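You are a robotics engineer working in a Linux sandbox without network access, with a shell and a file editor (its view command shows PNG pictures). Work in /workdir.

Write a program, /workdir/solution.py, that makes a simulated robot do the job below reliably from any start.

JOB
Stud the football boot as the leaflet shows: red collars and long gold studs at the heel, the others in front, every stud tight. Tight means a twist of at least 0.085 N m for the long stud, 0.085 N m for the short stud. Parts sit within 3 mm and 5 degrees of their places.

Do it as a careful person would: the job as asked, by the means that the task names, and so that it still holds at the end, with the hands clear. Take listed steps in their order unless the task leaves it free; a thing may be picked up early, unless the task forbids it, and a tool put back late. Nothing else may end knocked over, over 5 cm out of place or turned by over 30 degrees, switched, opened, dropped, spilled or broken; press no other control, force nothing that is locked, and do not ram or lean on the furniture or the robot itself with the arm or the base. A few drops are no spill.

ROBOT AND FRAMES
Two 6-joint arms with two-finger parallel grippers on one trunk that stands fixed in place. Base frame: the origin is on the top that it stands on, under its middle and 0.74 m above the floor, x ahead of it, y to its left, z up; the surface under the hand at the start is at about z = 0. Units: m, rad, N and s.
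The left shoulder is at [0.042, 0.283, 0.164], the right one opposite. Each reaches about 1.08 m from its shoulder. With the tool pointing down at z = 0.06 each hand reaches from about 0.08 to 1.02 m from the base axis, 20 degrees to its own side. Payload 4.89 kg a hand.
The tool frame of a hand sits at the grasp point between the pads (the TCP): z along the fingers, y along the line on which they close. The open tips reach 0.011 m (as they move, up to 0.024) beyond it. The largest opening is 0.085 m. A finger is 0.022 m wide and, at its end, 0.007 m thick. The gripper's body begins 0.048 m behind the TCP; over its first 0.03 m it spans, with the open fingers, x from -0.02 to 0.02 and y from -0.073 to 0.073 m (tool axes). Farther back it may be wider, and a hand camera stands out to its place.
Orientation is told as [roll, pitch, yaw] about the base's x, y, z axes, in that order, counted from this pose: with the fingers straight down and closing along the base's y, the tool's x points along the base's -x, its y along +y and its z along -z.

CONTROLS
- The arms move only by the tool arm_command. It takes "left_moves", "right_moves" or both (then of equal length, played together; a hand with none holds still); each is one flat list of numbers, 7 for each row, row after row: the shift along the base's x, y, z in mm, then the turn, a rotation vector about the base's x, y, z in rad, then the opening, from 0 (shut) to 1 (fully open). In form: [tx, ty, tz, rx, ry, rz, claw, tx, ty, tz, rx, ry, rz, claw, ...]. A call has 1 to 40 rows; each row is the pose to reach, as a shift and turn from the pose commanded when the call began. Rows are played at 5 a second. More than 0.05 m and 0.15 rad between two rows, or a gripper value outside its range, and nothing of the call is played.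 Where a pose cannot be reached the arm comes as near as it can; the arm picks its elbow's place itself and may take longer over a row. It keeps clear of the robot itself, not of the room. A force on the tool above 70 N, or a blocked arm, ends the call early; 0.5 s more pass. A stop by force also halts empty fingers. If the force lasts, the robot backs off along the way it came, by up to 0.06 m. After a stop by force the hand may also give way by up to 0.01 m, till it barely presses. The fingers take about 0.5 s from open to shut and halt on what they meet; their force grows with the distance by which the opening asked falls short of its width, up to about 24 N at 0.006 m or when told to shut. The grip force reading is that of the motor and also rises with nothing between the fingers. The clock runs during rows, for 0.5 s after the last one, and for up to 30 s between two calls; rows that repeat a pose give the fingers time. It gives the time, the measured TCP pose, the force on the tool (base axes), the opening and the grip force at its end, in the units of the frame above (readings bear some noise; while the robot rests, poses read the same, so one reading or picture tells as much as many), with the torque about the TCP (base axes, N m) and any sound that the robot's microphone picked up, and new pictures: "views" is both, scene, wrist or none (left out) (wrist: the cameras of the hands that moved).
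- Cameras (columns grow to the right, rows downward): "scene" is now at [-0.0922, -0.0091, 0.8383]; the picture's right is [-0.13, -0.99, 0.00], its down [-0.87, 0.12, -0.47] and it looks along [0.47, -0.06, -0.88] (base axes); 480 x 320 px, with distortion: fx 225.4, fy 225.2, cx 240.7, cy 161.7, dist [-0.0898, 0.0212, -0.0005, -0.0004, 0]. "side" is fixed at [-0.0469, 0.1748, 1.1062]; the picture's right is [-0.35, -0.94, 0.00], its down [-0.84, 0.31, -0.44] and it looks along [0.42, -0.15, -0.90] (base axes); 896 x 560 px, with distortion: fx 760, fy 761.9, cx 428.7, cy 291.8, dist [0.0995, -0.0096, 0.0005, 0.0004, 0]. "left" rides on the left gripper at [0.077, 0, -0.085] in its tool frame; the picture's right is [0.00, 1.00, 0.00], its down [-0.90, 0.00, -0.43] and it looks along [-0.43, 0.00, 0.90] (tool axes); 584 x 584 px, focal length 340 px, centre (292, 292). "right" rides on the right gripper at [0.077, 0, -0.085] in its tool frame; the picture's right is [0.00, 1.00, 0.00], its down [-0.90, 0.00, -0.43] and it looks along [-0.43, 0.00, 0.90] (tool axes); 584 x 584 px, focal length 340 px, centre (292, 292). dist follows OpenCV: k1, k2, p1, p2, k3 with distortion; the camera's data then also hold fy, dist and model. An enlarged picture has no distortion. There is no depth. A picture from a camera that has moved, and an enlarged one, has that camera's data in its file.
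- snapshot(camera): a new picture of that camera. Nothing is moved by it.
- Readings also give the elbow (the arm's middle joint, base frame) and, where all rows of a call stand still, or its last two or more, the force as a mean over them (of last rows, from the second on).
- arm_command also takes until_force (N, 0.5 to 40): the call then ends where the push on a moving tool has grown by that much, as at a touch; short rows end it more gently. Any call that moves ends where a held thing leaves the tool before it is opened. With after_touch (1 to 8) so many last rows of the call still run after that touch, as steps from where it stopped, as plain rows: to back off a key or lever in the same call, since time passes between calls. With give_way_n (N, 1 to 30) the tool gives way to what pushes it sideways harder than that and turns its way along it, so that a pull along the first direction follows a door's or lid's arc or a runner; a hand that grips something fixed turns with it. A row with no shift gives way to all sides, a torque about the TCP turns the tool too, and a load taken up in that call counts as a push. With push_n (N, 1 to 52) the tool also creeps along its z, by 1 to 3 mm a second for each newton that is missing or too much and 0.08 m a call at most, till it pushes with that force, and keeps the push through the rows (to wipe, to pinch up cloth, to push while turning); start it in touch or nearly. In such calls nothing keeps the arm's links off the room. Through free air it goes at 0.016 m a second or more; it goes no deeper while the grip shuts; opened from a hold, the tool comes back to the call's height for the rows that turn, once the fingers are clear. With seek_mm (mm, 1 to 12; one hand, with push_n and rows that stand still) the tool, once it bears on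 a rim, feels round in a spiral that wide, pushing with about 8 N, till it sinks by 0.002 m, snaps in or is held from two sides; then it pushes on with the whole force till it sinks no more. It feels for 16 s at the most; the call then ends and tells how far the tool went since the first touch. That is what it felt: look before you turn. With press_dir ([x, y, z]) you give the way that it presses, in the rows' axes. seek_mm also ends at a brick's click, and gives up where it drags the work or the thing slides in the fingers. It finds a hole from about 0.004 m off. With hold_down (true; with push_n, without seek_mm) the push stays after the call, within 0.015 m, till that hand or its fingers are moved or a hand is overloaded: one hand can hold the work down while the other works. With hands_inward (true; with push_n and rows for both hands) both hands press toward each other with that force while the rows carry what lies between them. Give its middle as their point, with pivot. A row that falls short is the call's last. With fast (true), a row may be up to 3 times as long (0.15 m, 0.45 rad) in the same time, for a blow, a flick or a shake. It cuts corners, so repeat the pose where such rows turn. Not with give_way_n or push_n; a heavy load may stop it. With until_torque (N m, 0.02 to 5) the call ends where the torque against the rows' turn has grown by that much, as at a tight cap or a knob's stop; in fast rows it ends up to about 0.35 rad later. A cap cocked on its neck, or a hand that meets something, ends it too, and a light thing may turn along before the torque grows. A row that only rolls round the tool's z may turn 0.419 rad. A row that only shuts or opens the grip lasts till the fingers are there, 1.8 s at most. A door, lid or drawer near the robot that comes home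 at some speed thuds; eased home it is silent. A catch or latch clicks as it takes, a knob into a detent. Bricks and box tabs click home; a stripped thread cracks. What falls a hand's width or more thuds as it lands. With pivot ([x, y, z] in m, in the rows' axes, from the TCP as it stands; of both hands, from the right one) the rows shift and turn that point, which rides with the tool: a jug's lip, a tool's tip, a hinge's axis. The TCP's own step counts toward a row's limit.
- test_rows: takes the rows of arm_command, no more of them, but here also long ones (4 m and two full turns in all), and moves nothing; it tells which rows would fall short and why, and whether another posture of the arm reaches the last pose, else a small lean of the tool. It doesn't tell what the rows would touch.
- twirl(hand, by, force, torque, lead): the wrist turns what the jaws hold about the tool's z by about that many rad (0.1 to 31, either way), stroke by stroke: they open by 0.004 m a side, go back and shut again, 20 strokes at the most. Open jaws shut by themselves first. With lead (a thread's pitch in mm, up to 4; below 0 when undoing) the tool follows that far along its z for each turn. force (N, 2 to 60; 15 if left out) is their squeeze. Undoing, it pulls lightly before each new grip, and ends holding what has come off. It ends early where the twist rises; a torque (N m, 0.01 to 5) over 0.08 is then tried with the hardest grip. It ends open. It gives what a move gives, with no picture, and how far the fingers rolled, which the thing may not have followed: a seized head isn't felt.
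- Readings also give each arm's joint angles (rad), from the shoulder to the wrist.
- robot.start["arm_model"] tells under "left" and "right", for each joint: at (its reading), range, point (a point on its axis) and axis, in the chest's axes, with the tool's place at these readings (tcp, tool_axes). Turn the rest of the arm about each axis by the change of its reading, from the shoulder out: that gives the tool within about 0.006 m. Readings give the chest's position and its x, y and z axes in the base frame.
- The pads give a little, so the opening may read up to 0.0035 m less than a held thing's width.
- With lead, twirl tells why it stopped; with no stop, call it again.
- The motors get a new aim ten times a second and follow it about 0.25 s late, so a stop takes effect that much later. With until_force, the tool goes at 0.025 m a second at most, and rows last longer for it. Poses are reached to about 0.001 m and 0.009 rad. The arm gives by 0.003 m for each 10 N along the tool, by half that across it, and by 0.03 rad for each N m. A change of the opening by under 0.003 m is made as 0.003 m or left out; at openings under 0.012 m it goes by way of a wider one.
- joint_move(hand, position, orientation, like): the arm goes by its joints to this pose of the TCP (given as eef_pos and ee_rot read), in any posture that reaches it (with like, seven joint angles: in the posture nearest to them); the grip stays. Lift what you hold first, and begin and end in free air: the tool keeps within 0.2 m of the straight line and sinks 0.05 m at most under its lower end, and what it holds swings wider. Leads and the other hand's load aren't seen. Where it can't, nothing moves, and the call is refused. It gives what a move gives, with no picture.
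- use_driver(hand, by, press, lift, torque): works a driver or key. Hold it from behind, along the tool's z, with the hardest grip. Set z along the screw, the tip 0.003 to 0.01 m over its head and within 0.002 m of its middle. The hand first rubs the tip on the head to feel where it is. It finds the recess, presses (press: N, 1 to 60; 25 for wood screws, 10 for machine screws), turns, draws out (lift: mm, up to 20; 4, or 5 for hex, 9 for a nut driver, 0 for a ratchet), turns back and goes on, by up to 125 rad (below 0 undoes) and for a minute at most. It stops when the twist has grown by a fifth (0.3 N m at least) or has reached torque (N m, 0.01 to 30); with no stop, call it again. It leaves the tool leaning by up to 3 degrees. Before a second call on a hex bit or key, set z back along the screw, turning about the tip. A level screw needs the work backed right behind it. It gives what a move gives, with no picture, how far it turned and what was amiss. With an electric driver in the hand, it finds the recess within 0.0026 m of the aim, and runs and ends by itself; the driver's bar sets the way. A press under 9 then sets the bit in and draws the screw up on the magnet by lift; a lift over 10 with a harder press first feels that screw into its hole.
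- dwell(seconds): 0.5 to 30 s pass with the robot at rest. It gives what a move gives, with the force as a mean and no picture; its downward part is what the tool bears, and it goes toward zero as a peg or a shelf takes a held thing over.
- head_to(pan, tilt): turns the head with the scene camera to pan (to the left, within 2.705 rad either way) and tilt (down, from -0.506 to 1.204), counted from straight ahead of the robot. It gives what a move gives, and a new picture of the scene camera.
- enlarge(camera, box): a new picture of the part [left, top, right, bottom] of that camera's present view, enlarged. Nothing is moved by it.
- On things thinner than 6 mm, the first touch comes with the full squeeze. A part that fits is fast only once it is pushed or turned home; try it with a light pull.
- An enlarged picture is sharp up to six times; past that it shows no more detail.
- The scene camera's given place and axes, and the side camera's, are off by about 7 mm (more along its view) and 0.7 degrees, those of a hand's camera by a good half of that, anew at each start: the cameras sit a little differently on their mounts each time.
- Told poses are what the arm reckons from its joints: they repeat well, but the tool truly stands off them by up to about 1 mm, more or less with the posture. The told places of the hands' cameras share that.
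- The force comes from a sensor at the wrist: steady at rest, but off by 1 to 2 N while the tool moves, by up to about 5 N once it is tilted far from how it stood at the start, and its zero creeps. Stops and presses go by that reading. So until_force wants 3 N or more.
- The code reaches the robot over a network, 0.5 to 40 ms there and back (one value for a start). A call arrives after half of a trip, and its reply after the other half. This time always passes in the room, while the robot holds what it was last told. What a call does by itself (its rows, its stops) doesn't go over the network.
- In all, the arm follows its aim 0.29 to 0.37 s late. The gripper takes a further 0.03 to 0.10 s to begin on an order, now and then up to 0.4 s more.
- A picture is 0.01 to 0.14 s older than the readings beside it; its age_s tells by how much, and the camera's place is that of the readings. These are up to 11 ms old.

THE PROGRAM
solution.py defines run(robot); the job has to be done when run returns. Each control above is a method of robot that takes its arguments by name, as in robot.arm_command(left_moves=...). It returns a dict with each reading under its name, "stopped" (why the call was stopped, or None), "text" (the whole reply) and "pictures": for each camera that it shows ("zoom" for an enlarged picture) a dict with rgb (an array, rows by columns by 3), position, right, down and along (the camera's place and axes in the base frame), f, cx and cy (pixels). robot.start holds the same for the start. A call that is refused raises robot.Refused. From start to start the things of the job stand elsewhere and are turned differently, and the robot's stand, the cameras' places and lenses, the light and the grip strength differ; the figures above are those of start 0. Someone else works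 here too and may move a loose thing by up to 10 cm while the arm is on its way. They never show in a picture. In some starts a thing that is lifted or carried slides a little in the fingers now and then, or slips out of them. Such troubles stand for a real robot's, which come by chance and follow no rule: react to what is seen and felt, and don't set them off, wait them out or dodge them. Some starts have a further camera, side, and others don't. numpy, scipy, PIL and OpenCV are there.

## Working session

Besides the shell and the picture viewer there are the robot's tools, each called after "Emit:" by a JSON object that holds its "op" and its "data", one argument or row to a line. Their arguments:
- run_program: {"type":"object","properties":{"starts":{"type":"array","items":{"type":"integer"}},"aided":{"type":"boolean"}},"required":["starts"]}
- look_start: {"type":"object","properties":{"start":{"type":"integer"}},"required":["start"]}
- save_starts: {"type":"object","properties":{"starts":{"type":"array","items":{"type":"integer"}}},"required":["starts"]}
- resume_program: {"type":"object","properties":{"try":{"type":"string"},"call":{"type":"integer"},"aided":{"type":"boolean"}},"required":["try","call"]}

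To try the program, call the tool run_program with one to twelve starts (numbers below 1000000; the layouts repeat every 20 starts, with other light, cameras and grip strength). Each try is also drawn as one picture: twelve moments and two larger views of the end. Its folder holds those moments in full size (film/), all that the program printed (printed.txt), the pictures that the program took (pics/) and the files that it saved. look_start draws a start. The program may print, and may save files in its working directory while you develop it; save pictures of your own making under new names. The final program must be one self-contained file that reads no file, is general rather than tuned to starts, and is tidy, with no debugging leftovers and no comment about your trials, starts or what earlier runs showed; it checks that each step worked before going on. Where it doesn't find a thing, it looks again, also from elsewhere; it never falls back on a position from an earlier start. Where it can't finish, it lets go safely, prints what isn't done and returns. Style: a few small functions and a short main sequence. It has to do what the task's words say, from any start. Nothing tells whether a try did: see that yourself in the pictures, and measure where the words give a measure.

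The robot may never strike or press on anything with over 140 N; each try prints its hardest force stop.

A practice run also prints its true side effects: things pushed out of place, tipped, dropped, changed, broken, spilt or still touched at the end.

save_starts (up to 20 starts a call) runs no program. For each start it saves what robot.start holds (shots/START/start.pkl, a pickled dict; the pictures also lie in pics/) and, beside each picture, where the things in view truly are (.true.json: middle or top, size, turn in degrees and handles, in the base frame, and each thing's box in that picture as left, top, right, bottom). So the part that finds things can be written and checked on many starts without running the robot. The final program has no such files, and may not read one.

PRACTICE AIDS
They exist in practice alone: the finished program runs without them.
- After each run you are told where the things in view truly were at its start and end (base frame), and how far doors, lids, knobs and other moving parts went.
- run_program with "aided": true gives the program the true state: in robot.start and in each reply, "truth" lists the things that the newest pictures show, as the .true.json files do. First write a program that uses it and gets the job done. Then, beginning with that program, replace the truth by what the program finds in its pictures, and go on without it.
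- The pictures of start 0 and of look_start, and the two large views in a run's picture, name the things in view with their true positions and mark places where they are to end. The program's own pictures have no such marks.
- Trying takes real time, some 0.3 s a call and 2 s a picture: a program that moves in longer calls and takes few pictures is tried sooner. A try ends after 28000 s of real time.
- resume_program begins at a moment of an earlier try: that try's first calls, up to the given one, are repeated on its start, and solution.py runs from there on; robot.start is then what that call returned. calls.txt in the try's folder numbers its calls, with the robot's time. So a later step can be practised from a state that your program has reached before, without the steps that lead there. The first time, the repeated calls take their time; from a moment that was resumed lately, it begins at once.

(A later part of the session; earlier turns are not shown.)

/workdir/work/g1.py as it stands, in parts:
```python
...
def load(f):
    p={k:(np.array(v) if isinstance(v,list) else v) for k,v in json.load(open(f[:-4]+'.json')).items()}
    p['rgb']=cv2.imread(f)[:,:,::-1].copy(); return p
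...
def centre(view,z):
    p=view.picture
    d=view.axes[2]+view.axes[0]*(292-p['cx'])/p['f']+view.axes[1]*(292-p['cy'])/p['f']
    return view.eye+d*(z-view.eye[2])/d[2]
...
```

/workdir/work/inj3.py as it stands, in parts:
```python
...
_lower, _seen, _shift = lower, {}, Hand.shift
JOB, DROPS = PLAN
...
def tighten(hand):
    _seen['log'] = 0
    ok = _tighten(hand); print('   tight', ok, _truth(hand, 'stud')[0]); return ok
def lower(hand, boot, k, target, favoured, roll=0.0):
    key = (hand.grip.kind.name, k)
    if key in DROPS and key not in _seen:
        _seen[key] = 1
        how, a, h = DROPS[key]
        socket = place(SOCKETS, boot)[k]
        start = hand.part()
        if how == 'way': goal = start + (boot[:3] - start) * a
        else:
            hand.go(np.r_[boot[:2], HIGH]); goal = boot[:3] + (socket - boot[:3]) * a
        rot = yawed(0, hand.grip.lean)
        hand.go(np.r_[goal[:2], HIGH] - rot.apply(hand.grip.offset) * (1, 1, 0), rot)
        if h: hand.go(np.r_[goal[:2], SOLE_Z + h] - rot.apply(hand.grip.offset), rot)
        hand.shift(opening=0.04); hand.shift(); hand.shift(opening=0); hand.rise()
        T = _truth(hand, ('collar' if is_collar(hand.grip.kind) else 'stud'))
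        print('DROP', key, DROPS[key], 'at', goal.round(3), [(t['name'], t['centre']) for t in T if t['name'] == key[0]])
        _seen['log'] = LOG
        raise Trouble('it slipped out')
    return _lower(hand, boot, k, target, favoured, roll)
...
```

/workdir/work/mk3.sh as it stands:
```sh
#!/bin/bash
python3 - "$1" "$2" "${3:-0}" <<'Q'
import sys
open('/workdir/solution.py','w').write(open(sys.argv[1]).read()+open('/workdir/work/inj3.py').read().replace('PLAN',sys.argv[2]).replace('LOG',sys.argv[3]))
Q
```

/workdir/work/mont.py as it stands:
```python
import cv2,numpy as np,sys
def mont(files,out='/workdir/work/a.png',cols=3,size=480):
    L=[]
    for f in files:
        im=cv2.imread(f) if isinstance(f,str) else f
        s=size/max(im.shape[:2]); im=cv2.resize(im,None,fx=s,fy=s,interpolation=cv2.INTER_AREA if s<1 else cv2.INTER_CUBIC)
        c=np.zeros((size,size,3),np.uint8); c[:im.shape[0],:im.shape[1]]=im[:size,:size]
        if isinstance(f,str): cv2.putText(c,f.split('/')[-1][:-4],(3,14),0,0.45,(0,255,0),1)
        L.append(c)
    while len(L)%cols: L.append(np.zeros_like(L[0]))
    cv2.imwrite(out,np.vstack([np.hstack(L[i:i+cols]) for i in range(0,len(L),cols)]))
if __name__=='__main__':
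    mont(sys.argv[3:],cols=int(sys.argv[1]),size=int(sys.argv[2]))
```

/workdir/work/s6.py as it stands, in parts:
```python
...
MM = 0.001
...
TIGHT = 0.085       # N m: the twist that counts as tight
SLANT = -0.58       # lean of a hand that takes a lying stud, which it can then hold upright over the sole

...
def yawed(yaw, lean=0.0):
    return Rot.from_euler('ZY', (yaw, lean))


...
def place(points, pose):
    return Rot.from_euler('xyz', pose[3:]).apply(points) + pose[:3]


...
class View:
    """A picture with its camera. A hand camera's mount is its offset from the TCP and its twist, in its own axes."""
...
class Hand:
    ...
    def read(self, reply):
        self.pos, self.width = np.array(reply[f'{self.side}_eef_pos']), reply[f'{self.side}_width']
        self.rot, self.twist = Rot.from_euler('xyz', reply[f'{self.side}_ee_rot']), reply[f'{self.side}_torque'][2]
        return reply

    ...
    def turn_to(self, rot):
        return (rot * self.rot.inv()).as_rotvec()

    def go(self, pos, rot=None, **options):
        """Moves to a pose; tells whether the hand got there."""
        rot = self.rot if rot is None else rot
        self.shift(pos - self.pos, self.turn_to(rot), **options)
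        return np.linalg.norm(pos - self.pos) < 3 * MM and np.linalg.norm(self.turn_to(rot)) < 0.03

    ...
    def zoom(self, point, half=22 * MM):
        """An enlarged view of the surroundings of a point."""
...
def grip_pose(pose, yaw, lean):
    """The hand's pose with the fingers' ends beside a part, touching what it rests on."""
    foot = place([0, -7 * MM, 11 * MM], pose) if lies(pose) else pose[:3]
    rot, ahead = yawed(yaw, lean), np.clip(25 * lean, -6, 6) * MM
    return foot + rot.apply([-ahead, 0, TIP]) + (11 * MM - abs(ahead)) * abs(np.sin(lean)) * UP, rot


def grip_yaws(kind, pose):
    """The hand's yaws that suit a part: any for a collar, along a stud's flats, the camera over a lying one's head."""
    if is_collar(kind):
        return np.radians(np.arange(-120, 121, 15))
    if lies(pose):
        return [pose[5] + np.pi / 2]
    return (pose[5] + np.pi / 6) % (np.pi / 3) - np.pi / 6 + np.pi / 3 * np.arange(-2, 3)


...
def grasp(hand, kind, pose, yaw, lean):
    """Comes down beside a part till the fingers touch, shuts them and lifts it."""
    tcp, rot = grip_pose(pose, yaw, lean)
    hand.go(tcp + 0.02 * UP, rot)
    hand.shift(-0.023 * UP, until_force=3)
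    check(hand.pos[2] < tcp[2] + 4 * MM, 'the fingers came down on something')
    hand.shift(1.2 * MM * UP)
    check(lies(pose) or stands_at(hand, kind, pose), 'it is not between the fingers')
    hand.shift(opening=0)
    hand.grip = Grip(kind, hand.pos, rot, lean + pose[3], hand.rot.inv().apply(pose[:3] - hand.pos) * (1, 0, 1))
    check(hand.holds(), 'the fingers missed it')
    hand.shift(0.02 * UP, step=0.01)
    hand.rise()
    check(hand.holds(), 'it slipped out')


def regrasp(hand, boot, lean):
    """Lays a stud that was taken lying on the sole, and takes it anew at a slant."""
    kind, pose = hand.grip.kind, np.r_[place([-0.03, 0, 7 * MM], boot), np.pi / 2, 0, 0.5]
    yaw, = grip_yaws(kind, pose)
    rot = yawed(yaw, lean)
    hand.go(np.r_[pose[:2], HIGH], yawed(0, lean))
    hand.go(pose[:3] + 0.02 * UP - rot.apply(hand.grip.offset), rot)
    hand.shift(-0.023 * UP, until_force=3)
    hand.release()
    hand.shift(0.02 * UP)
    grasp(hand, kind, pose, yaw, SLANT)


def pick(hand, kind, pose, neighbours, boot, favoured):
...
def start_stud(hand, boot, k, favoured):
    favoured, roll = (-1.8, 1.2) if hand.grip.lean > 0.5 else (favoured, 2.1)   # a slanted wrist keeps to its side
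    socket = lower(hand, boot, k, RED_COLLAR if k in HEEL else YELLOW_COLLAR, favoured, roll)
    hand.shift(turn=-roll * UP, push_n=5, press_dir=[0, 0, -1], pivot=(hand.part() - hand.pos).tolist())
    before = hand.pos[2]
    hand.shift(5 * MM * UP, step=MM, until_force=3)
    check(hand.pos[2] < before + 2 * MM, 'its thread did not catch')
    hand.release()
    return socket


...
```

```bash
cd /workdir; head -c 4500 runs/036_start1/printed.txt; grep -n -i "test_rows" runs/036_start1/calls.txt | tr '\n' ';'; ls runs/036_start1/pics | grep png | tr '\n' ' '
```

```text
DROP ('long stud', 0) ('way', -0.1, 0) at [ 0.305 -0.22   0.242] [('long stud', [0.299, -0.198, 0.027]), ('long stud', [0.371, -0.235, 0.025])]
long stud for socket 1: it slipped out
      [ 0.3048 -0.2196  0.2599] [ 0.  0. -0.] 0.0 {} 
      [0.3719 0.093  0.3604] [0. 0. 0.] 0.0853 {'opening': 0.085} 
      [ 0.33   -0.1574  0.3001] [ 0.4  -0.01 -0.  ] 0.0853 {'opening': 0.085} 
      [ 0.3047 -0.1939  0.2602] [-2.55  0.    0.  ] 0.0241 {'opening': 0.024} 
      [ 0.304  -0.1939  0.0932] [-2.55  0.    0.  ] 0.0241 {'until_force': 10} 
      [ 0.3039 -0.1941  0.0638] [-2.54  0.    0.  ] 0.0241 {} 
      [ 0.3045 -0.1942  0.0438] [-2.54  0.    0.  ] 0.0241 {'until_force': 3} stopped in row 2 (right hand): the force on the tool changed by as much as was asked; the 
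      [ 0.3046 -0.1941  0.0448] [-2.54  0.    0.  ] 0.0241 {} 
      [ 0.3046 -0.1941  0.0448] [-2.54  0.    0.  ] 0.0158 {'opening': 0} 
      [ 0.3042 -0.1944  0.0652] [-2.54  0.    0.  ] 0.0158 {'step': 0.01} 
      [ 0.3045 -0.1942  0.2597] [-2.54  0.    0.  ] 0.0158 {} 
      [0.3477 0.1225 0.2596] [-0.  0. -0.] 0.0158 {} 
      [0.3531 0.1128 0.2099] [2.07 0.   0.01] 0.0158 {} 
      [0.3531 0.1128 0.1896] [2.07 0.   0.  ] 0.0158 {'until_force': 3} stopped in row 2 (right hand): the force on the tool changed by as much as was asked; the 
      [0.3531 0.1128 0.1895] [2.07 0.   0.01] 0.0245 {'opening': 0.024} 
      [0.353  0.1129 0.2091] [2.07 0.   0.  ] 0.0245 {} 
      [0.3574 0.1065 0.2111] [ 2.07 -0.58  0.  ] 0.0245 {} 
      [0.3566 0.1063 0.191 ] [ 2.07 -0.58  0.  ] 0.0245 {'until_force': 3} stopped in row 2 (right hand): the force on the tool changed by as much as was asked; the 
      [0.3564 0.1063 0.1921] [ 2.07 -0.58  0.  ] 0.0245 {} 
      [0.3574 0.1059 0.1939] [ 2.07 -0.58  0.  ] 0.0119 {'opening': 0} 
      [0.3564 0.1065 0.2118] [ 2.07 -0.58  0.  ] 0.0112 {'step': 0.01} 
      [0.3567 0.106  0.2604] [ 2.07 -0.58  0.  ] 0.0112 {} 
      [0.3523 0.0941 0.2604] [ 2.07 -0.58  0.  ] 0.0112 {} 
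long stud for socket 1: its socket is out of reach
      [0.3523 0.0942 0.2603] [ 2.07 -0.58  0.  ] 0.0112 {} 
      [0.3573 0.1053 0.2594] [ 2.07 -0.58  0.  ] 0.0112 {} 
      [0.3572 0.1055 0.214 ] [ 2.07 -0.58  0.  ] 0.0112 {'until_force': 10} 
      [0.3576 0.1051 0.1948] [ 2.07 -0.59 -0.  ] 0.0112 {'until_force': 3} stopped in row 2 (right hand): the force on the tool changed by as much as was asked; the 
      [0.3576 0.1051 0.1948] [ 2.07 -0.59 -0.  ] 0.0245 {'opening': 0.024} 
      [0.3567 0.1053 0.2605] [ 2.07 -0.59 -0.  ] 0.0245 {} 
      [0.3723 0.0929 0.3598] [-0.    0.    0.01] 0.0853 {'opening': 0.085} 
      [0.353  0.1143 0.2598] [ 2.08 -0.   -0.  ] 0.0241 {'opening': 0.024} 
      [0.3521 0.1141 0.2385] [ 2.08  0.01 -0.  ] 0.0241 {'until_force': 10} 
      [0.3528 0.1145 0.2082] [ 2.08 -0.    0.01] 0.0241 {} 
      [0.3528 0.1146 0.1891] [ 2.08 -0.    0.  ] 0.0238 {'until_force': 3} stopped in row 2 (right hand): the force on the tool changed by as much as was asked; the 
      [0.353  0.1145 0.1901] [ 2.08 -0.    0.01] 0.0241 {} 
      [0.353  0.1146 0.19  ] [ 2.08 -0.    0.01] 0.0158 {'opening': 0} 
      [0.3531 0.1148 0.2101] [ 2.08 -0.    0.01] 0.0158 {'step': 0.01} 
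      [0.3529 0.1147 0.2595] [ 2.08 -0.    0.01] 0.0158 {} 
      [0.3482 0.1223 0.2602] [ 0. -0.  0.] 0.0158 {} 
      [0.3522 0.1138 0.2101] [ 2.07  0.   -0.  ] 0.0158 {} 
      [0.3524 0.114  0.1898] [ 2.07  0.   -0.  ] 0.0158 {'until_force': 3} stopped in row 2 (right hand): the force on the tool changed by as much as was asked; the 
      [0.3523 0.114  0.1898] [ 2.07  0.   -0.  ] 0.0245 {'opening': 0.024} 
      [0.3521 0.1138 0.209 ] [ 2.07  0.   -0.  ] 0.0245 {} 
      [0.3573 0.1062 0.2118] [ 2.07 -0.58 -0.  ] 0.0245 {} 
      [0.3566 0.1064 0.191 ] [ 2.07 -0.58  0.  ] 0.0248 {'until_force': 3} stopped in row 2 (right hand): the force on the tool changed by as much as was asked; the 
      [0.3569 0.1062 0.1921] [ 2.07 -0.58  0.  ] 0.0245 {} 
      [0.3571 0.1059 0.1937] [ 2.07 -0.58 -0.  ] 0.0119 {'opening': 0} 
      [0.3568 0.106  0.2121] [ 2.07 -0.58  0.  ] 0.0112 {'step': 0.01} 
      [0.3571 0.1062 0.2599] [ 2.07 -0.58  0.  ] 0.0112 {} 
      [0.3521 0.0934 0.2603] [ 2.07 -0.58 -0.  ] 0.0112 {} 
long stud for socket 1: its socket is out of reach
      [0.3521 0.0935 0.2602] [ 2.07 -0.58  0.  ] 0.0112 {} 
      [0.3521 0.0935 0.2602] [ 2.07 -0.58  0.  ] 0.0112 {} 
long stud for socket 1: its socket is out of reach
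      [0.3521 0.0935 0.2602] [ 2.07 -0.54:54 92.0 s test_rows;55:55 92.0 s test_rows;56:56 92.0 s test_rows;68:68 113.1 s test_rows;84:84 136.5 s test_rows;108:108 168.8 s test_rows;130:130 213.3 s test_rows;131:131 213.3 s test_rows;132:132 213.3 s test_rows;133:133 213.3 s test_rows;134:134 213.3 s test_rows;144:144 227.4 s test_rows;166:166 263.0 s test_rows;167:167 263.1 s test_rows;168:168 263.1 s test_rows;169:169 263.1 s test_rows;170:170 263.1 s test_rows;173:173 265.2 s test_rows;174:174 265.3 s test_rows;175:175 265.3 s test_rows;176:176 265.3 s test_rows;177:177 265.3 s test_rows;187:187 279.6 s test_rows;209:209 315.2 s test_rows;210:210 315.2 s test_rows;211:211 315.2 s test_rows;212:212 315.3 s test_rows;213:213 315.3 s test_rows;216:216 317.4 s test_rows;217:217 317.4 s test_rows;218:218 317.5 s test_rows;219:219 317.5 s test_rows;220:220 317.5 s test_rows;000_left.png 000_right.png 000_scene.png 000_side.png 001_left.png 002_right.png 003_scene.png 012_right.png 016_right.png 020_right.png 023_right.png 027_right.png 031_right.png 040_left.png 044_left.png 048_left.png 051_left.png 055_left.png 059_left.png 065_left.png 066_zoom.png 074_zoom.png 078_zoom.png 087_zoom.png 094_zoom.png 101_right.png 102_zoom.png 108_zoom.png 112_zoom.png 122_right.png 126_right.png 127_zoom.png 129_right.png 130_zoom.png 135_zoom.png 170_right.png 171_zoom.png 176_zoom.png 217_right.png 218_zoom.png 222_zoom.png 
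```

```bash
cd /workdir; cat > work/resume_head.py <<'P'


def _hand(robot, side='right'):
    fake = dict(robot.start)
    if 'arm_model' not in fake:
        fake['arm_model'] = {s: {'point': [[0.042, y, 0]]} for s, y in (('left', .283), ('right', -.283))}
    class R:
        start = fake
        def __getattr__(s, n): return getattr(robot, n)
    return Hand(R(), side)
P
cat work/s6.py work/resume_head.py > solution.py; cat >> solution.py <<'P'
def run(robot):
    h = _hand(robot); h.opening = 0
    print(robot.start['right_joint angles'])
    h.zoom(h.pos + h.rot.apply([0, 0, -0.02]), 0.03)
    print([t for t in robot.snapshot(camera='right')['truth'] if t['name'] == 'long stud'])
    def test(*poses):
        rows = np.ravel([np.r_[(pos - h.pos) / MM, h.turn_to(rot), 0.3] for pos, rot in poses])
        return robot.test_rows(right_moves=rows.tolist())['text'][:330]
    S = np.array([0.359, 0.193, 0.165])
    def over(yaw, lean, d): return S + yawed(yaw, lean).apply([0, 0, d]), yawed(yaw, lean)
    print(test(over(-0.3, 0.99, 0.12)))
    h.go(h.pos, yawed(0))
    for yaw in (0, -0.3, -0.8, -1.2, -1.5, -2):
        print(yaw, test(over(yaw, 0.99, 0.12), over(yaw, 0.99, 0.03)))
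P
```

```text
(no output)
```

Emit:
{"op": "resume_program", "data": {
  "try": "runs/036_start1",
  "call": 129,
  "aided": true
}}

```text
start 1: the program ran to its end; ended at 218 s after 11 calls; force stops 0; side effects: footy stud0 is still touched; picture: runs/037_start1/film.png
truly, at the start (base frame, m): football boot middle [0.352, 0.093, 0.086], turned -82.0 degrees; red stud collar middle [0.348, 0.377, 0.014], turned -171.0 degrees; red stud collar middle [0.324, 0.275, 0.014], turned -49.0 degrees; yellow stud collar middle [0.305, 0.375, 0.014], turned -90.0 degrees; yellow stud collar middle [0.305, 0.33, 0.014], turned -90.0 degrees; yellow stud collar middle [0.365, 0.33, 0.014], turned -90.0 degrees; yellow stud collar middle [0.365, 0.285, 0.014], turned -90.0 degrees; long stud middle [0.309, -0.192, 0.025], turned -88.0 degrees; long stud middle [0.371, -0.235, 0.025], turned -88.0 degrees; short stud middle [0.308, -0.147, 0.023], turned -88.0 degrees; short stud middle [0.368, -0.145, 0.023], turned -88.0 degrees; short stud middle [0.369, -0.19, 0.023], turned -88.0 degrees; short stud middle [0.311, -0.237, 0.023], turned -88.0 degrees; boot leaflet middle [0.57, 0.38, 0.133], turned -91.0 degrees; stud board middle [0.339, -0.191, 0.01], turned -88.0 degrees; collar board middle [0.335, 0.33, 0.005], turned -90.0 degrees
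truly, at the end (base frame, m): football boot middle [0.352, 0.093, 0.086], turned -82.0 degrees; red stud collar middle [0.348, 0.377, 0.014], turned -171.0 degrees; red stud collar middle [0.36, 0.193, 0.17], turned -110.0 degrees; yellow stud collar middle [0.305, 0.375, 0.014], turned -90.0 degrees; yellow stud collar middle [0.305, 0.33, 0.014], turned -90.0 degrees; yellow stud collar middle [0.365, 0.33, 0.014], turned -90.0 degrees; yellow stud collar middle [0.365, 0.285, 0.014], turned -90.0 degrees; long stud middle [0.353, 0.093, 0.231], turned -71.0 degrees; long stud middle [0.371, -0.235, 0.025], turned -88.0 degrees; short stud middle [0.308, -0.147, 0.023], turned -88.0 degrees; short stud middle [0.368, -0.145, 0.023], turned -88.0 degrees; short stud middle [0.369, -0.19, 0.023], turned -88.0 degrees; short stud middle [0.311, -0.237, 0.023], turned -88.0 degrees; collar board middle [0.335, 0.33, 0.005], turned -90.0 degrees; stud board middle [0.339, -0.191, 0.01], turned -88.0 degrees; boot leaflet middle [0.57, 0.38, 0.133], turned -91.0 degrees
[0.588, 0.112, 0.0, 1.794, 1.958, 0.995, -1.468]
[{'name': 'long stud', 'centre': [0.344, 0.108, 0.237], 'size': [0.014, 0.016, 0.025], 'yaw': 31.0, 'tilt': 87, 'foot_top_z': [0.226, 0.248]}, {'name': 'long stud', 'centre': [0.371, -0.235, 0.025], 'size': [0.014, 0.016, 0.025], 'yaw': -88.0, 'tilt': 0, 'foot_top_z': [0.012, 0.037]}]
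every row is in reach
0 right hand would fall short: row 1 (row 1: joint 3 at its end (1 is at the shoulder); short by 0.009 m and 0.052 rad; another posture of the arm reaches the last pose)
-0.3 every row is in reach
-0.8 every row is in reach
-1.2 every row is in reach
-1.5 every row is in reach
-2 every row is in reach
```

```bash
cd /workdir; ls runs/037_start1/pics runs/037_start1/film; python3 work/mont.py 3 500 $(ls runs/037_start1/pics/*zoom.png) runs/036_start1/pics/112_zoom.png runs/036_start1/pics/135_zoom.png
```

```text
runs/037_start1/film:
00_0s.png
01_20s.png
02_35s.png
03_55s.png
04_67s.png
05_88s.png
06_102s.png
07_122s.png
08_138s.png
09_164s.png
10_184s.png
11_218s.png

runs/037_start1/pics:
158_right.json
158_right.png
159_zoom.json
159_zoom.png
160_right.json
160_right.png
```

View /workdir/work/a.png

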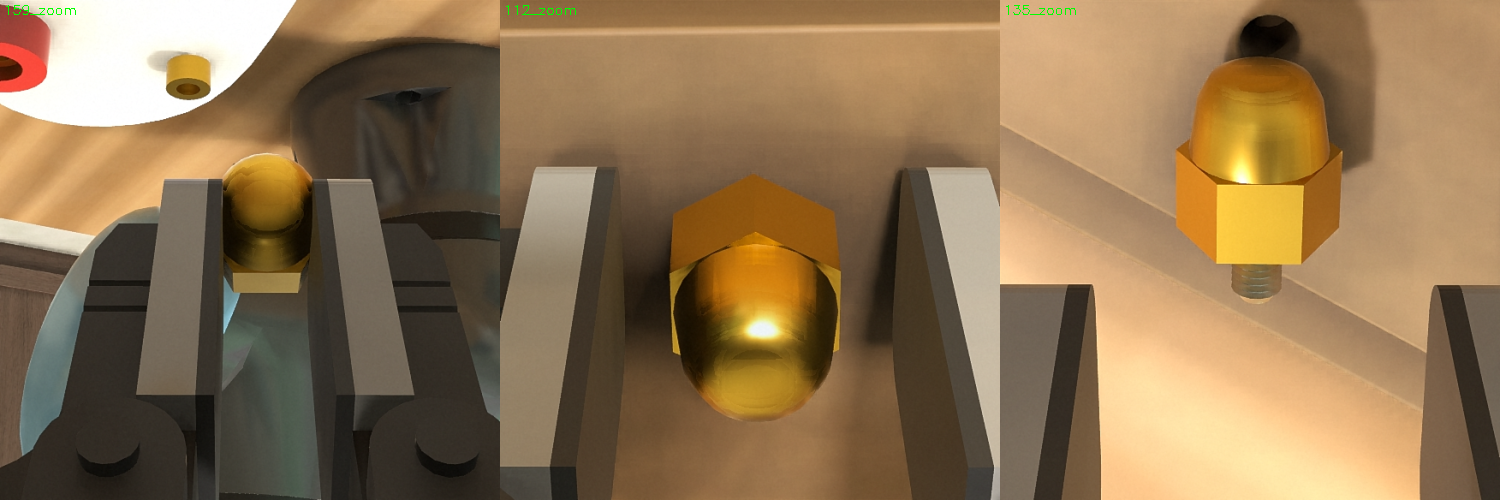

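```bash
cd /workdir; python3 - <<'P'
p='/workdir/work/s6.py'
s=open(p).read()
def rep(a,b,n=1):
    global s
    assert s.count(a)==n,(a,s.count(a))
    s=s.replace(a,b)
rep("SLANT = -0.58       #","SLANT = 0.85        #")
rep("place([0, -7 * MM, 11 * MM], pose)","place([0, -7 * MM, 6 * MM], pose)")
rep('''"""The hand's yaws that suit a part: any for a collar, along a stud's flats, the camera over a lying one's head."""''',
    '''"""The hand's yaws that suit a part: any for a collar, along a stud's flats, toward a lying one's head."""''')
rep("return [pose[5] + np.pi / 2]","return [pose[5] - np.pi / 2]")
rep("lean + pose[3]","lean - pose[3]")
rep('''    grasp(hand, kind, pose, yaw, SLANT)
''','''    grasp(hand, kind, pose, yaw, SLANT)
    hand.go(hand.pos, yawed(np.pi / 3))
''')
rep("(-1.8, 1.2) if hand.grip.lean > 0.5","(4.0, 1.2) if hand.grip.lean < -0.5")
open(p,'w').write(s)
P
work/mk3.sh work/s6.py "(0,), {('long stud',0):('way',-0.1,0)}" 1
```

```text
(no output)
```

Emit:
{"op": "run_program", "data": {
  "starts": [1],
  "aided": true
}}

```text
start 1: the program ran to its end; ended at 405 s after 161 calls; force stops 0; side effects: none; picture: runs/038_start1/film.png
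truly, at the start (base frame, m): football boot middle [0.352, 0.093, 0.086], turned -82.0 degrees; red stud collar middle [0.348, 0.377, 0.014], turned -171.0 degrees; red stud collar middle [0.324, 0.275, 0.014], turned -49.0 degrees; yellow stud collar middle [0.305, 0.375, 0.014], turned -90.0 degrees; yellow stud collar middle [0.305, 0.33, 0.014], turned -90.0 degrees; yellow stud collar middle [0.365, 0.33, 0.014], turned -90.0 degrees; yellow stud collar middle [0.365, 0.285, 0.014], turned -90.0 degrees; long stud middle [0.309, -0.192, 0.025], turned -88.0 degrees; long stud middle [0.371, -0.235, 0.025], turned -88.0 degrees; short stud middle [0.308, -0.147, 0.023], turned -88.0 degrees; short stud middle [0.368, -0.145, 0.023], turned -88.0 degrees; short stud middle [0.369, -0.19, 0.023], turned -88.0 degrees; short stud middle [0.311, -0.237, 0.023], turned -88.0 degrees; boot leaflet middle [0.57, 0.38, 0.133], turned -91.0 degrees; stud board middle [0.339, -0.191, 0.01], turned -88.0 degrees; collar board middle [0.335, 0.33, 0.005], turned -90.0 degrees
truly, at the end (base frame, m): football boot middle [0.352, 0.093, 0.086], turned -82.0 degrees; red stud collar middle [0.348, 0.377, 0.014], turned -171.0 degrees; red stud collar middle [0.359, 0.193, 0.169], turned -109.0 degrees; yellow stud collar middle [0.305, 0.375, 0.014], turned -90.0 degrees; yellow stud collar middle [0.305, 0.33, 0.014], turned -90.0 degrees; yellow stud collar middle [0.365, 0.33, 0.014], turned -90.0 degrees; yellow stud collar middle [0.365, 0.285, 0.014], turned -90.0 degrees; long stud middle [0.36, 0.193, 0.178], turned 22.0 degrees; long stud middle [0.371, -0.235, 0.025], turned -88.0 degrees; short stud middle [0.308, -0.147, 0.023], turned -88.0 degrees; short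 stud middle [0.368, -0.145, 0.023], turned -88.0 degrees; short stud middle [0.369, -0.19, 0.023], turned -88.0 degrees; short stud middle [0.311, -0.237, 0.023], turned -88.0 degrees
 -0.    0.  ] 0.0241 {} 
      [ 0.3213 -0.1969  0.0439] [-0.18 -0.    0.  ] 0.0241 {'until_force': 3} stopped in row 2 (right hand): the force on the tool changed by as much as was asked; the 
      [ 0.3211 -0.1969  0.0447] [-0.18 -0.    0.  ] 0.0241 {} 
      [ 0.3211 -0.1969  0.0447] [-0.18 -0.    0.  ] 0.0158 {'opening': 0} 
      [ 0.321  -0.1968  0.0651] [-0.18 -0.    0.  ] 0.0158 {'step': 0.01} 
      [ 0.3211 -0.197   0.2594] [-0.18 -0.    0.  ] 0.0158 {} 
      [0.3466 0.1232 0.2602] [-0. -0.  0.] 0.0158 {} 
      [0.351  0.1172 0.2099] [-1.07  0.   -0.  ] 0.0158 {} 
      [0.3508 0.1173 0.1891] [-1.07  0.   -0.  ] 0.0158 {'until_force': 3} stopped in row 2 (right hand): the force on the tool changed by as much as was asked; the 
      [0.3508 0.1173 0.1891] [-1.07  0.   -0.  ] 0.0245 {'opening': 0.024} 
      [0.3508 0.1171 0.2094] [-1.07  0.   -0.  ] 0.0245 {} 
      [0.3566 0.1058 0.209 ] [-1.07  0.85 -0.  ] 0.0245 {} 
      [0.3565 0.106  0.1889] [-1.07  0.85 -0.  ] 0.0245 {'until_force': 3} stopped in row 2 (right hand): the force on the tool changed by as much as was asked; the 
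      [0.3562 0.1058 0.19  ] [-1.07  0.85 -0.  ] 0.0245 {} 
      [0.3562 0.1058 0.19  ] [-1.07  0.85 -0.  ] 0.0158 {'opening': 0} 
      [0.3564 0.1058 0.2101] [-1.07  0.85 -0.  ] 0.0158 {'step': 0.01} 
      [0.3564 0.1056 0.2602] [-1.08  0.85 -0.  ] 0.0158 {} 
      [0.3562 0.1061 0.2603] [ 1.05  0.   -0.01] 0.0158 {} 
      [0.3522 0.093  0.26  ] [ 1.05  0.   -0.  ] 0.0158 {} 
      [0.415  0.1592 0.2393] [ 2.6  -0.72  0.  ] 0.0158 {} 
      [0.3748 0.1832 0.2082] [ 2.6  -0.72  0.  ] 0.0158 {} 
      [0.375  0.1835 0.1971] [ 2.6  -0.72 -0.  ] 0.0158 {'until_force': 3} stopped in row 1 (right hand): the force on the tool changed by as much as was asked; the 
      [0.3571 0.1752 0.197 ] [ 1.4  -0.72 -0.  ] 0.0158 {'turn': array([-0. , -0. , -1.2]), 'push_n': 5, 'press_dir': [0, 0, -1]} 
      [0.357  0.1753 0.1971] [ 1.4  -0.72  0.  ] 0.0158 {'step': 0.001, 'until_force': 3} stopped in row 4 (right hand): the force on the tool changed by as much as was asked; the 
      [0.3559 0.1748 0.1971] [ 1.4  -0.72 -0.  ] 0.0248 {'opening': 0.024} 
      [0.3592 0.1923 0.203 ] [1.4  0.   0.01] 0.0248 {} 
      [0.359  0.1926 0.2018] [-1.74 -0.    0.  ] 0.0248 {} 
      [0.3591 0.1923 0.2001] [-1.74  0.    0.  ] 0.0248 {} 
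   tight True {'name': 'long stud', 'centre': [0.36, 0.193, 0.178], 'size': [0.014, 0.016, 0.025], 'yaw': 22.0, 'tilt': 0, 'foot_top_z': [0.166, 0.191]}
```

```bash
cd /workdir; python3 - <<'P'
p='/workdir/work/inj3.py'
s=open(p).read()
s=s.replace("""        print('DROP', key, DROPS[key], 'at', goal.round(3), [(t['name'], t['centre']) for t in T if t['name'] == key[0]])
""","""        T = [t for c in ('scene', hand.side) for t in hand.robot.snapshot(camera=c)['truth'] if t['name'] == key[0] and (t['tilt'] > 5 or not any(np.linalg.norm(np.array(t['centre']) - u['centre']) < 0.004 for u in before))]
        print('DROP', key, DROPS[key], 'at', goal.round(3), [(t['centre'], t['tilt'], t['yaw']) for t in T[:1]])
        _seen['only'] = np.array(T[0]['centre']) if T else None
""").replace("""        how, a, h = DROPS[key]
""","""        how, a, h = DROPS[key]
        before = [t for c in ('scene', hand.side) for t in hand.robot.snapshot(camera=c)['truth']]
""").replace("""    _seen['log'] = 0
    return ok
""","""    _seen['log'] = 0; _seen['only'] = None
    return ok
_measure, _fit, _screw = measure, fit, screw_down
def fit(*a, **k):
    r = _fit(*a, **k); _seen.setdefault('fits', []).append(r[1]); return r
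def measure(hand, kind, point):
    only = _seen.get('only')
    if only is not None and point[2] < 0.1 and np.linalg.norm((point - only)[:2]) > 0.025: return None
    _seen['fits'] = []
    r = _measure(hand, kind, point)
    if only is not None: print('   m', point.round(3), None if r is None else r.round(3), round(max(_seen['fits'] or [0]), 2))
    return r
def screw_down(hand, socket):
    return _screw(hand, socket) if FULL else (print('   started') or False)
FULL = False
""")
open(p,'w').write(s)
P
work/mk3.sh work/s6.py "(0,1,2,3), {('long stud',0):('way',-0.4,0),('long stud',1):('sole',0.2,0),('short stud',2):('way',-0.3,0),('short stud',3):('way',0.3,0)}" 0
```

```text
(no output)
```

Emit:
{"op": "run_program", "data": {
  "starts": [3,5,9],
  "aided": true
}}

```text
start 3: the program ran to its end; ended at 758 s after 590 calls; force stops 0; side effects: none; picture: runs/039_start3/film.png
truly, at the start (base frame, m): football boot middle [0.287, 0.008, 0.086], turned 157.0 degrees; red stud collar middle [0.317, 0.306, 0.014], turned -95.0 degrees; red stud collar middle [0.249, 0.222, 0.014], turned -95.0 degrees; yellow stud collar middle [0.257, 0.312, 0.014], turned -95.0 degrees; yellow stud collar middle [0.253, 0.267, 0.014], turned -95.0 degrees; yellow stud collar middle [0.313, 0.262, 0.014], turned -95.0 degrees; yellow stud collar middle [0.308, 0.217, 0.014], turned -95.0 degrees; long stud middle [0.259, -0.219, 0.025], turned -84.0 degrees; long stud middle [0.323, -0.258, 0.025], turned -84.0 degrees; short stud middle [0.254, -0.175, 0.023], turned -84.0 degrees; short stud middle [0.314, -0.169, 0.023], turned -84.0 degrees; short stud middle [0.319, -0.214, 0.023], turned -84.0 degrees; short stud middle [0.263, -0.264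, 0.023], turned -84.0 degrees; boot leaflet middle [0.488, 0.351, 0.133], turned -88.0 degrees
truly, at the end (base frame, m): football boot middle [0.287, 0.008, 0.086], turned 157.0 degrees; red stud collar middle [0.386, -0.011, 0.17], turned -96.0 degrees; red stud collar middle [0.369, -0.05, 0.17], turned -96.0 degrees; yellow stud collar middle [0.248, -0.007, 0.17], turned -80.0 degrees; yellow stud collar middle [0.253, 0.267, 0.014], turned -95.0 degrees; yellow stud collar middle [0.271, 0.046, 0.17], turned -117.0 degrees; yellow stud collar middle [0.308, 0.217, 0.014], turned -95.0 degrees; long stud middle [0.307, 0.004, 0.178], turned -90.0 degrees; long stud middle [0.37, -0.049, 0.183], turned -43.0 degrees; short stud middle [0.249, -0.071, 0.007], turned 175.0 degrees; short stud middle [0.356, -0.322, 0.007], turned 21.0 degrees; short stud middle [0.319, -0.214, 0.023], turned -84.0 degrees; short stud middle [0.263, -0.264, 0.023], turned -84.0 degrees
0.023  0.165] None 0.29
   m [ 0.402 -0.018  0.165] None 0.47
   m [ 0.394 -0.053  0.165] None 0.32
   m [ 0.351 -0.053  0.165] None 0.42
   m [ 0.249 -0.007  0.185] None 0.32
   m [ 0.351 -0.314  0.02 ] None 0.39
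   m [ 0.356 -0.313  0.02 ] None 0.44
   m [ 0.351 -0.321  0.02 ] None 0.44
short stud for socket 3: none is in sight
Not done: the short stud for socket 3.
DROP ('short stud', 3) ('way', 0.3, 0) at [ 0.264 -0.12   0.214] [([0.249, -0.071, 0.007], 90, 175.0)]
short stud for socket 4: it slipped out
   m [0.262 0.061 0.165] None 0.39
   m [0.374 0.004 0.165] None 0.4
   m [ 0.402 -0.019  0.165] None 0.46
   m [ 0.394 -0.053  0.165] None 0.32
   m [ 0.259 -0.023  0.165] None 0.31
   m [ 0.35  -0.053  0.165] None 0.4
   m [0.271 0.047 0.185] None 0.31
   m [ 0.248 -0.082  0.02 ] None 0.43
   m [ 0.253 -0.079  0.02 ] None 0.39
   m [ 0.246 -0.075  0.02 ] None 0.46
short stud for socket 4: none is in sight
   m [0.373 0.004 0.165] None 0.42
   m [0.262 0.06  0.165] None 0.32
   m [ 0.402 -0.019  0.165] None 0.46
   m [ 0.351 -0.053  0.165] None 0.42
   m [ 0.259 -0.023  0.165] None 0.29
   m [0.271 0.047 0.185] None 0.29
   m [ 0.249 -0.08   0.02 ] None 0.35
   m [ 0.246 -0.073  0.02 ] None 0.4
short stud for socket 4: none is in sight
   m [0.374 0.003 0.165] None 0.42
   m [0.262 0.06  0.165] None 0.32
   m [ 0.402 -0.019  0.165] None 0.47
   m [ 0.394 -0.054  0.165] None 0.33
   m [ 0.35  -0.053  0.165] None 0.42
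   m [ 0.259 -0.023  0.165] None 0.29
   m [0.271 0.047 0.185] None 0.29
   m [ 0.249 -0.084  0.02 ] None 0.44
   m [ 0.254 -0.081  0.02 ] None 0.46
   m [ 0.246 -0.077  0.02 ] None 0.44
short stud for socket 4: none is in sight
   m [0.374 0.003 0.165] None 0.43
   m [0.262 0.06  0.165] None 0.31
   m [ 0.351 -0.053  0.165] None 0.42
   m [ 0.402 -0.018  0.165] None 0.46
   m [ 0.26  -0.023  0.165] None 0.29
   m [ 0.394 -0.054  0.165] None 0.31
   m [0.271 0.047 0.185] None 0.31
   m [ 0.249 -0.081  0.02 ] None 0.47
   m [ 0.252 -0.078  0.02 ] None 0.38
   m [ 0.246 -0.074  0.02 ] None 0.46
short stud for socket 4: none is in sight
   m [0.374 0.004 0.165] None 0.43
   m [0.262 0.061 0.165] None 0.4
   m [ 0.402 -0.019  0.165] None 0.47
   m [ 0.351 -0.053  0.165] None 0.42
   m [ 0.26  -0.023  0.165] None 0.31
   m [ 0.394 -0.054  0.165] None 0.32
   m [0.271 0.047 0.185] None 0.28
   m [ 0.25  -0.078  0.02 ] None 0.35
   m [ 0.247 -0.072  0.02 ] None 0.38
short stud for socket 4: none is in sight
Not done: the short stud for socket 4.

start 5: the program ran to its end; ended at 763 s after 572 calls; force stops 0; side effects: none; picture: runs/039_start5/film.png
truly, at the start (base frame, m): football boot middle [0.208, 0.033, 0.086], turned -128.0 degrees; red stud collar middle [0.265, 0.325, 0.014], turned -90.0 degrees; red stud collar middle [0.205, 0.235, 0.014], turned -90.0 degrees; yellow stud collar middle [0.194, 0.344, 0.014], turned -47.0 degrees; yellow stud collar middle [0.205, 0.28, 0.014], turned -90.0 degrees; yellow stud collar middle [0.265, 0.28, 0.014], turned -90.0 degrees; yellow stud collar middle [0.263, 0.219, 0.014], turned -94.0 degrees; long stud middle [0.211, -0.238, 0.025], turned -90.0 degrees; long stud middle [0.271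, -0.283, 0.025], turned -90.0 degrees; short stud middle [0.211, -0.193, 0.023], turned -90.0 degrees; short stud middle [0.271, -0.193, 0.023], turned -90.0 degrees; short stud middle [0.271, -0.238, 0.023], turned -90.0 degrees; short stud middle [0.211, -0.283, 0.023], turned -90.0 degrees; boot leaflet middle [0.464, 0.374, 0.133], turned -90.0 degrees
truly, at the end (base frame, m): football boot middle [0.209, 0.033, 0.086], turned -128.0 degrees; red stud collar middle [0.285, 0.098, 0.17], turned -90.0 degrees; red stud collar middle [0.251, 0.124, 0.17], turned -90.0 degrees; yellow stud collar middle [0.194, 0.344, 0.014], turned -46.0 degrees; yellow stud collar middle [0.213, -0.009, 0.17], turned -61.0 degrees; yellow stud collar middle [0.167, 0.027, 0.17], turned -90.0 degrees; yellow stud collar middle [0.263, 0.219, 0.014], turned -94.0 degrees; long stud middle [0.285, 0.098, 0.183], turned 138.0 degrees; long stud middle [0.218, 0.051, 0.178], turned -90.0 degrees; short stud middle [0.211, -0.193, 0.023], turned -90.0 degrees; short stud middle [0.271, -0.193, 0.023], turned -90.0 degrees; short stud middle [0.273, -0.041, 0.007], turned -140.0 degrees; short stud middle [0.207, -0.358, 0.007], turned 159.0 degrees
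0.165] None 0.35
   m [0.284 0.08  0.165] None 0.38
   m [ 0.214 -0.027  0.165] None 0.29
   m [0.233 0.116 0.165] None 0.38
   m [ 0.214 -0.008  0.185] None 0.39
short stud for socket 3: none is in sight
   m [0.262 0.138 0.165] None 0.42
   m [0.284 0.081 0.165] None 0.38
   m [ 0.214 -0.026  0.165] None 0.28
   m [0.233 0.116 0.165] None 0.38
   m [ 0.214 -0.008  0.185] None 0.39
   m [ 0.209 -0.349  0.02 ] None 0.38
short stud for socket 3: none is in sight
   m [0.262 0.137 0.165] None 0.35
   m [0.284 0.081 0.165] None 0.38
   m [0.233 0.116 0.165] None 0.39
   m [ 0.214 -0.008  0.185] None 0.39
   m [ 0.21  -0.347  0.02 ] None 0.39
   m [ 0.214 -0.345  0.02 ] None 0.4
   m [ 0.21  -0.352  0.02 ] None 0.35
short stud for socket 3: none is in sight
Not done: the short stud for socket 3.
DROP ('short stud', 3) ('way', 0.3, 0) at [ 0.253 -0.156  0.214] [([0.273, -0.041, 0.007], 90, -140.0)]
short stud for socket 4: it slipped out
   m [0.262 0.138 0.165] None 0.35
   m [0.284 0.081 0.165] None 0.38
   m [0.233 0.116 0.165] None 0.38
   m [0.168 0.027 0.185] None 0.42
   m [ 0.273 -0.053  0.02 ] [ 0.272 -0.058  0.028  0.     0.     0.189] 0.53
   m [ 0.272 -0.058  0.028] None 0.42
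short stud for socket 4: it is no longer where it was seen
   m [0.262 0.137 0.165] None 0.35
   m [0.284 0.08  0.165] None 0.36
   m [0.233 0.116 0.165] None 0.39
   m [0.168 0.027 0.185] None 0.46
   m [ 0.273 -0.052  0.02 ] [ 0.273 -0.047  0.008  0.     0.     0.166] 0.54
   m [ 0.273 -0.047  0.008] None 0.46
short stud for socket 4: it is no longer where it was seen
   m [0.261 0.138 0.165] None 0.35
   m [0.284 0.081 0.165] None 0.39
   m [0.233 0.117 0.165] None 0.43
   m [0.168 0.027 0.185] None 0.46
   m [ 0.273 -0.055  0.02 ] [ 0.272 -0.059  0.028  0.     0.     0.201] 0.57
   m [ 0.272 -0.059  0.028] None 0.44
short stud for socket 4: it is no longer where it was seen
   m [0.262 0.138 0.165] None 0.38
   m [0.284 0.081 0.165] None 0.38
   m [0.233 0.116 0.165] None 0.39
   m [0.168 0.027 0.185] None 0.46
   m [ 0.273 -0.052  0.02 ] [ 0.272 -0.052  0.02   0.     0.     0.187] 0.56
   m [ 0.272 -0.052  0.02 ] None 0.49
short stud for socket 4: it is no longer where it was seen
   m [0.262 0.138 0.165] None 0.35
   m [0.284 0.081 0.165] None 0.38
   m [0.233 0.116 0.165] None 0.39
   m [0.168 0.027 0.185] None 0.42
   m [ 0.274 -0.05   0.02 ] None 0.43
   m [ 0.269 -0.044  0.02 ] None 0.42
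short stud for socket 4: none is in sight
Not done: the short stud for socket 4.

start 9: the program ran to its end; ended at 762 s after 575 calls; force stops 0; side effects: none; picture: runs/039_start9/film.png
truly, at the start (base frame, m): football boot middle [0.237, -0.024, 0.086], turned -95.0 degrees; red stud collar middle [0.259, 0.278, 0.014], turned -86.0 degrees; red stud collar middle [0.206, 0.184, 0.014], turned -86.0 degrees; yellow stud collar middle [0.199, 0.274, 0.014], turned -86.0 degrees; yellow stud collar middle [0.202, 0.229, 0.014], turned -86.0 degrees; yellow stud collar middle [0.258, 0.241, 0.014], turned 34.0 degrees; yellow stud collar middle [0.265, 0.189, 0.014], turned -86.0 degrees; long stud middle [0.202, -0.262, 0.025], turned -96.0 degrees; long stud middle [0.257, -0.313, 0.025], turned -96.0 degrees; short stud middle [0.206, -0.217, 0.023], turned -96.0 degrees; short stud middle [0.266, -0.223, 0.023], turned -96.0 degrees; short stud middle [0.262, -0.268, 0.023], turned -96.0 degrees; short stud middle [0.197, -0.306, 0.023], turned -96.0 degrees; boot leaflet middle [0.448, 0.345, 0.133], turned -91.0 degrees
truly, at the end (base frame, m): football boot middle [0.237, -0.023, 0.086], turned -95.0 degrees; red stud collar middle [0.224, 0.076, 0.17], turned -85.0 degrees; red stud collar middle [0.266, 0.073, 0.17], turned -71.0 degrees; yellow stud collar middle [0.264, -0.056, 0.17], turned 176.0 degrees; yellow stud collar middle [0.202, 0.229, 0.014], turned -86.0 degrees; yellow stud collar middle [0.206, -0.051, 0.17], turned 36.0 degrees; yellow stud collar middle [0.265, 0.189, 0.014], turned -86.0 degrees; long stud middle [0.266, 0.073, 0.183], turned -99.0 degrees; long stud middle [0.235, -0.004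, 0.178], turned -90.0 degrees; short stud middle [0.148, -0.183, 0.007], turned -59.0 degrees; short stud middle [0.266, -0.223, 0.023], turned -96.0 degrees; short stud middle [0.271, -0.449, 0.007], turned 159.0 degrees; short stud middle [0.197, -0.306, 0.023], turned -96.0 degrees
3: none is in sight
   m [0.212 0.061 0.165] None 0.32
   m [ 0.273 -0.07   0.165] None 0.36
   m [0.262 0.095 0.165] None 0.32
   m [ 0.273 -0.04   0.165] None 0.29
   m [ 0.264 -0.056  0.185] None 0.39
   m [ 0.27  -0.447  0.02 ] None 0.4
   m [ 0.269 -0.454  0.02 ] None 0.43
short stud for socket 3: none is in sight
   m [ 0.273 -0.07   0.165] None 0.33
   m [0.212 0.061 0.165] None 0.32
   m [0.262 0.094 0.165] None 0.31
   m [ 0.273 -0.04   0.165] None 0.29
   m [ 0.264 -0.056  0.185] None 0.36
   m [ 0.269 -0.444  0.02 ] None 0.5
   m [ 0.268 -0.451  0.02 ] None 0.38
short stud for socket 3: none is in sight
   m [ 0.273 -0.071  0.165] None 0.31
   m [0.212 0.06  0.165] None 0.31
   m [ 0.273 -0.04   0.165] None 0.32
   m [0.262 0.095 0.165] None 0.32
   m [ 0.264 -0.056  0.185] None 0.35
   m [ 0.273 -0.444  0.02 ] None 0.36
   m [ 0.269 -0.449  0.02 ] None 0.36
short stud for socket 3: none is in sight
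Not done: the short stud for socket 3.
DROP ('short stud', 3) ('way', 0.3, 0) at [ 0.216 -0.158  0.214] [([0.148, -0.183, 0.007], 90, -59.0)]
short stud for socket 4: it slipped out
   m [0.212 0.06  0.165] None 0.31
   m [ 0.272 -0.071  0.165] None 0.32
   m [0.262 0.094 0.165] None 0.31
   m [ 0.272 -0.039  0.165] None 0.32
   m [ 0.206 -0.051  0.185] None 0.38
   m [ 0.15  -0.181  0.02 ] None 0.36
short stud for socket 4: none is in sight
   m [ 0.273 -0.07   0.165] None 0.32
   m [0.212 0.06  0.165] None 0.32
   m [ 0.273 -0.04   0.165] None 0.31
   m [0.262 0.094 0.165] None 0.32
   m [ 0.206 -0.051  0.185] None 0.42
   m [ 0.15  -0.179  0.02 ] None 0.33
short stud for socket 4: none is in sight
   m [ 0.273 -0.071  0.165] None 0.32
   m [0.212 0.06  0.165] None 0.33
   m [ 0.273 -0.04   0.165] None 0.32
   m [0.262 0.094 0.165] None 0.33
   m [ 0.206 -0.051  0.185] None 0.38
   m [ 0.151 -0.183  0.02 ] None 0.39
short stud for socket 4: none is in sight
   m [ 0.273 -0.07   0.165] None 0.38
   m [ 0.272 -0.039  0.165] None 0.31
   m [0.212 0.06  0.165] None 0.32
   m [0.262 0.094 0.165] None 0.31
   m [ 0.206 -0.051  0.185] None 0.42
   m [ 0.152 -0.186  0.02 ] None 0.39
   m [ 0.15 -0.18  0.02] None 0.32
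short stud for socket 4: none is in sight
   m [ 0.273 -0.07   0.165] None 0.32
   m [0.212 0.061 0.165] None 0.32
   m [0.262 0.094 0.165] None 0.31
   m [ 0.273 -0.039  0.165] None 0.29
   m [ 0.206 -0.051  0.185] None 0.42
   m [ 0.15  -0.178  0.02 ] None 0.38
short stud for socket 4: none is in sight
Not done: the short stud for socket 4.
```

```bash
cd /workdir; cp work/s5.py solution.py; for s in 3 5 9; do echo == $s; awk '/DROP \(.short/{exit} {print}' runs/039_start$s/printed.txt | awk 'NR<=14' | cut -c1-130; done; python3 - <<'P'
import sys,glob; sys.path.insert(0,'/workdir/work')
from g1 import *
import s6 as S, mont
T={3:[(0.356,-0.322),(0.249,-0.071)],5:[(0.207,-0.358),(0.273,-0.041)],9:[(0.271,-0.449),(0.148,-0.183)]}
F=[];R=[]
for s,pts in T.items():
    for t in pts:
        L=[]
        for f in sorted(glob.glob(f'runs/039_start{s}/pics/*zoom.png')):
            if int(f.split('/')[-1].split('_')[0])<330: continue
            v=S.View(load(f))
            if np.linalg.norm(centre(v,.007)[:2]-t)<.012: L.append(f)
        R.append((t,L)); F+= [L[0],L[-1]]
pickle.dump(R,open('work/lying_short.pkl','wb'))
import cv2
mont.mont([cv2.imread(f)[150:430,150:430] for f in F],cols=6,size=260)
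P
```

```text
== 3
DROP ('long stud', 0) ('way', -0.4, 0) at [ 0.337 -0.365  0.263] [([0.372, -0.369, 0.007], 90, 143.0)]
long stud for socket 1: it slipped out
   m [ 0.37  -0.049  0.185] None 0.38
   m [ 0.364 -0.365  0.02 ] [ 0.376 -0.365  0.007  1.571  0.     5.639] 0.61
   m [ 0.376 -0.365  0.007] [ 0.375 -0.365  0.007  1.571  0.     5.641] 0.68
   started
Not done: the long stud for socket 1.
DROP ('long stud', 1) ('sole', 0.2, 0) at [0.307 0.005 0.165] [([0.307, 0.004, 0.178], 0, -90.0)]
long stud for socket 2: it slipped out
   m [0.31  0.003 0.165] [0.305 0.004 0.18  0.    0.    0.002] 0.51
   m [0.305 0.004 0.18 ] [3.040e-01 1.000e-03 1.720e-01 1.571e+00 0.000e+00 2.491e+00] 0.51
long stud for socket 2: it is no longer where it was seen
   m [0.31  0.004 0.165] [0.305 0.004 0.18  0.    0.    0.001] 0.54
   m [0.305 0.004 0.18 ] [0.304 0.007 0.172 1.571 0.    0.63 ] 0.53
== 5
DROP ('long stud', 0) ('way', -0.4, 0) at [ 0.212 -0.347  0.261] [([0.229, -0.373, 0.007], 90, 103.0)]
long stud for socket 1: it slipped out
   m [0.286 0.098 0.185] None 0.33
   m [ 0.233 -0.366  0.02 ] [ 0.226 -0.374  0.007  1.571  0.     1.797] 0.78
   m [ 0.226 -0.374  0.007] [ 0.225 -0.374  0.007  1.571  0.     1.797] 0.78
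   started
Not done: the long stud for socket 1.
DROP ('long stud', 1) ('sole', 0.2, 0) at [0.218 0.051 0.165] [([0.218, 0.051, 0.178], 0, -90.0)]
long stud for socket 2: it slipped out
   m [0.221 0.051 0.165] None 0.47
   m [0.253 0.124 0.185] None 0.33
long stud for socket 2: none is in sight
   m [0.22  0.051 0.165] None 0.43
   m [0.253 0.124 0.185] None 0.33
== 9
DROP ('long stud', 0) ('way', -0.4, 0) at [ 0.188 -0.357  0.261] [([0.338, -0.406, 0.007], 90, -156.0)]
long stud for socket 1: it slipped out
   m [0.266 0.073 0.185] None 0.38
   m [ 0.332 -0.402  0.02 ] [ 0.342 -0.403  0.007  1.571  0.     5.415] 0.72
   m [ 0.342 -0.403  0.007] [ 0.341 -0.403  0.007  1.571  0.     5.411] 0.78
   started
Not done: the long stud for socket 1.
DROP ('long stud', 1) ('sole', 0.2, 0) at [ 0.234 -0.003  0.165] [([0.235, -0.004, 0.178], 0, -90.0)]
long stud for socket 2: it slipped out
   m [ 0.236 -0.003  0.165] [ 0.233 -0.004  0.18   0.     0.    -0.043] 0.56
   m [ 0.233 -0.004  0.18 ] None 0.49
long stud for socket 2: it is no longer where it was seen
   m [ 0.236 -0.003  0.165] [ 0.233 -0.005  0.18   0.     0.     0.047] 0.56
   m [ 0.233 -0.005  0.18 ] None 0.5
```

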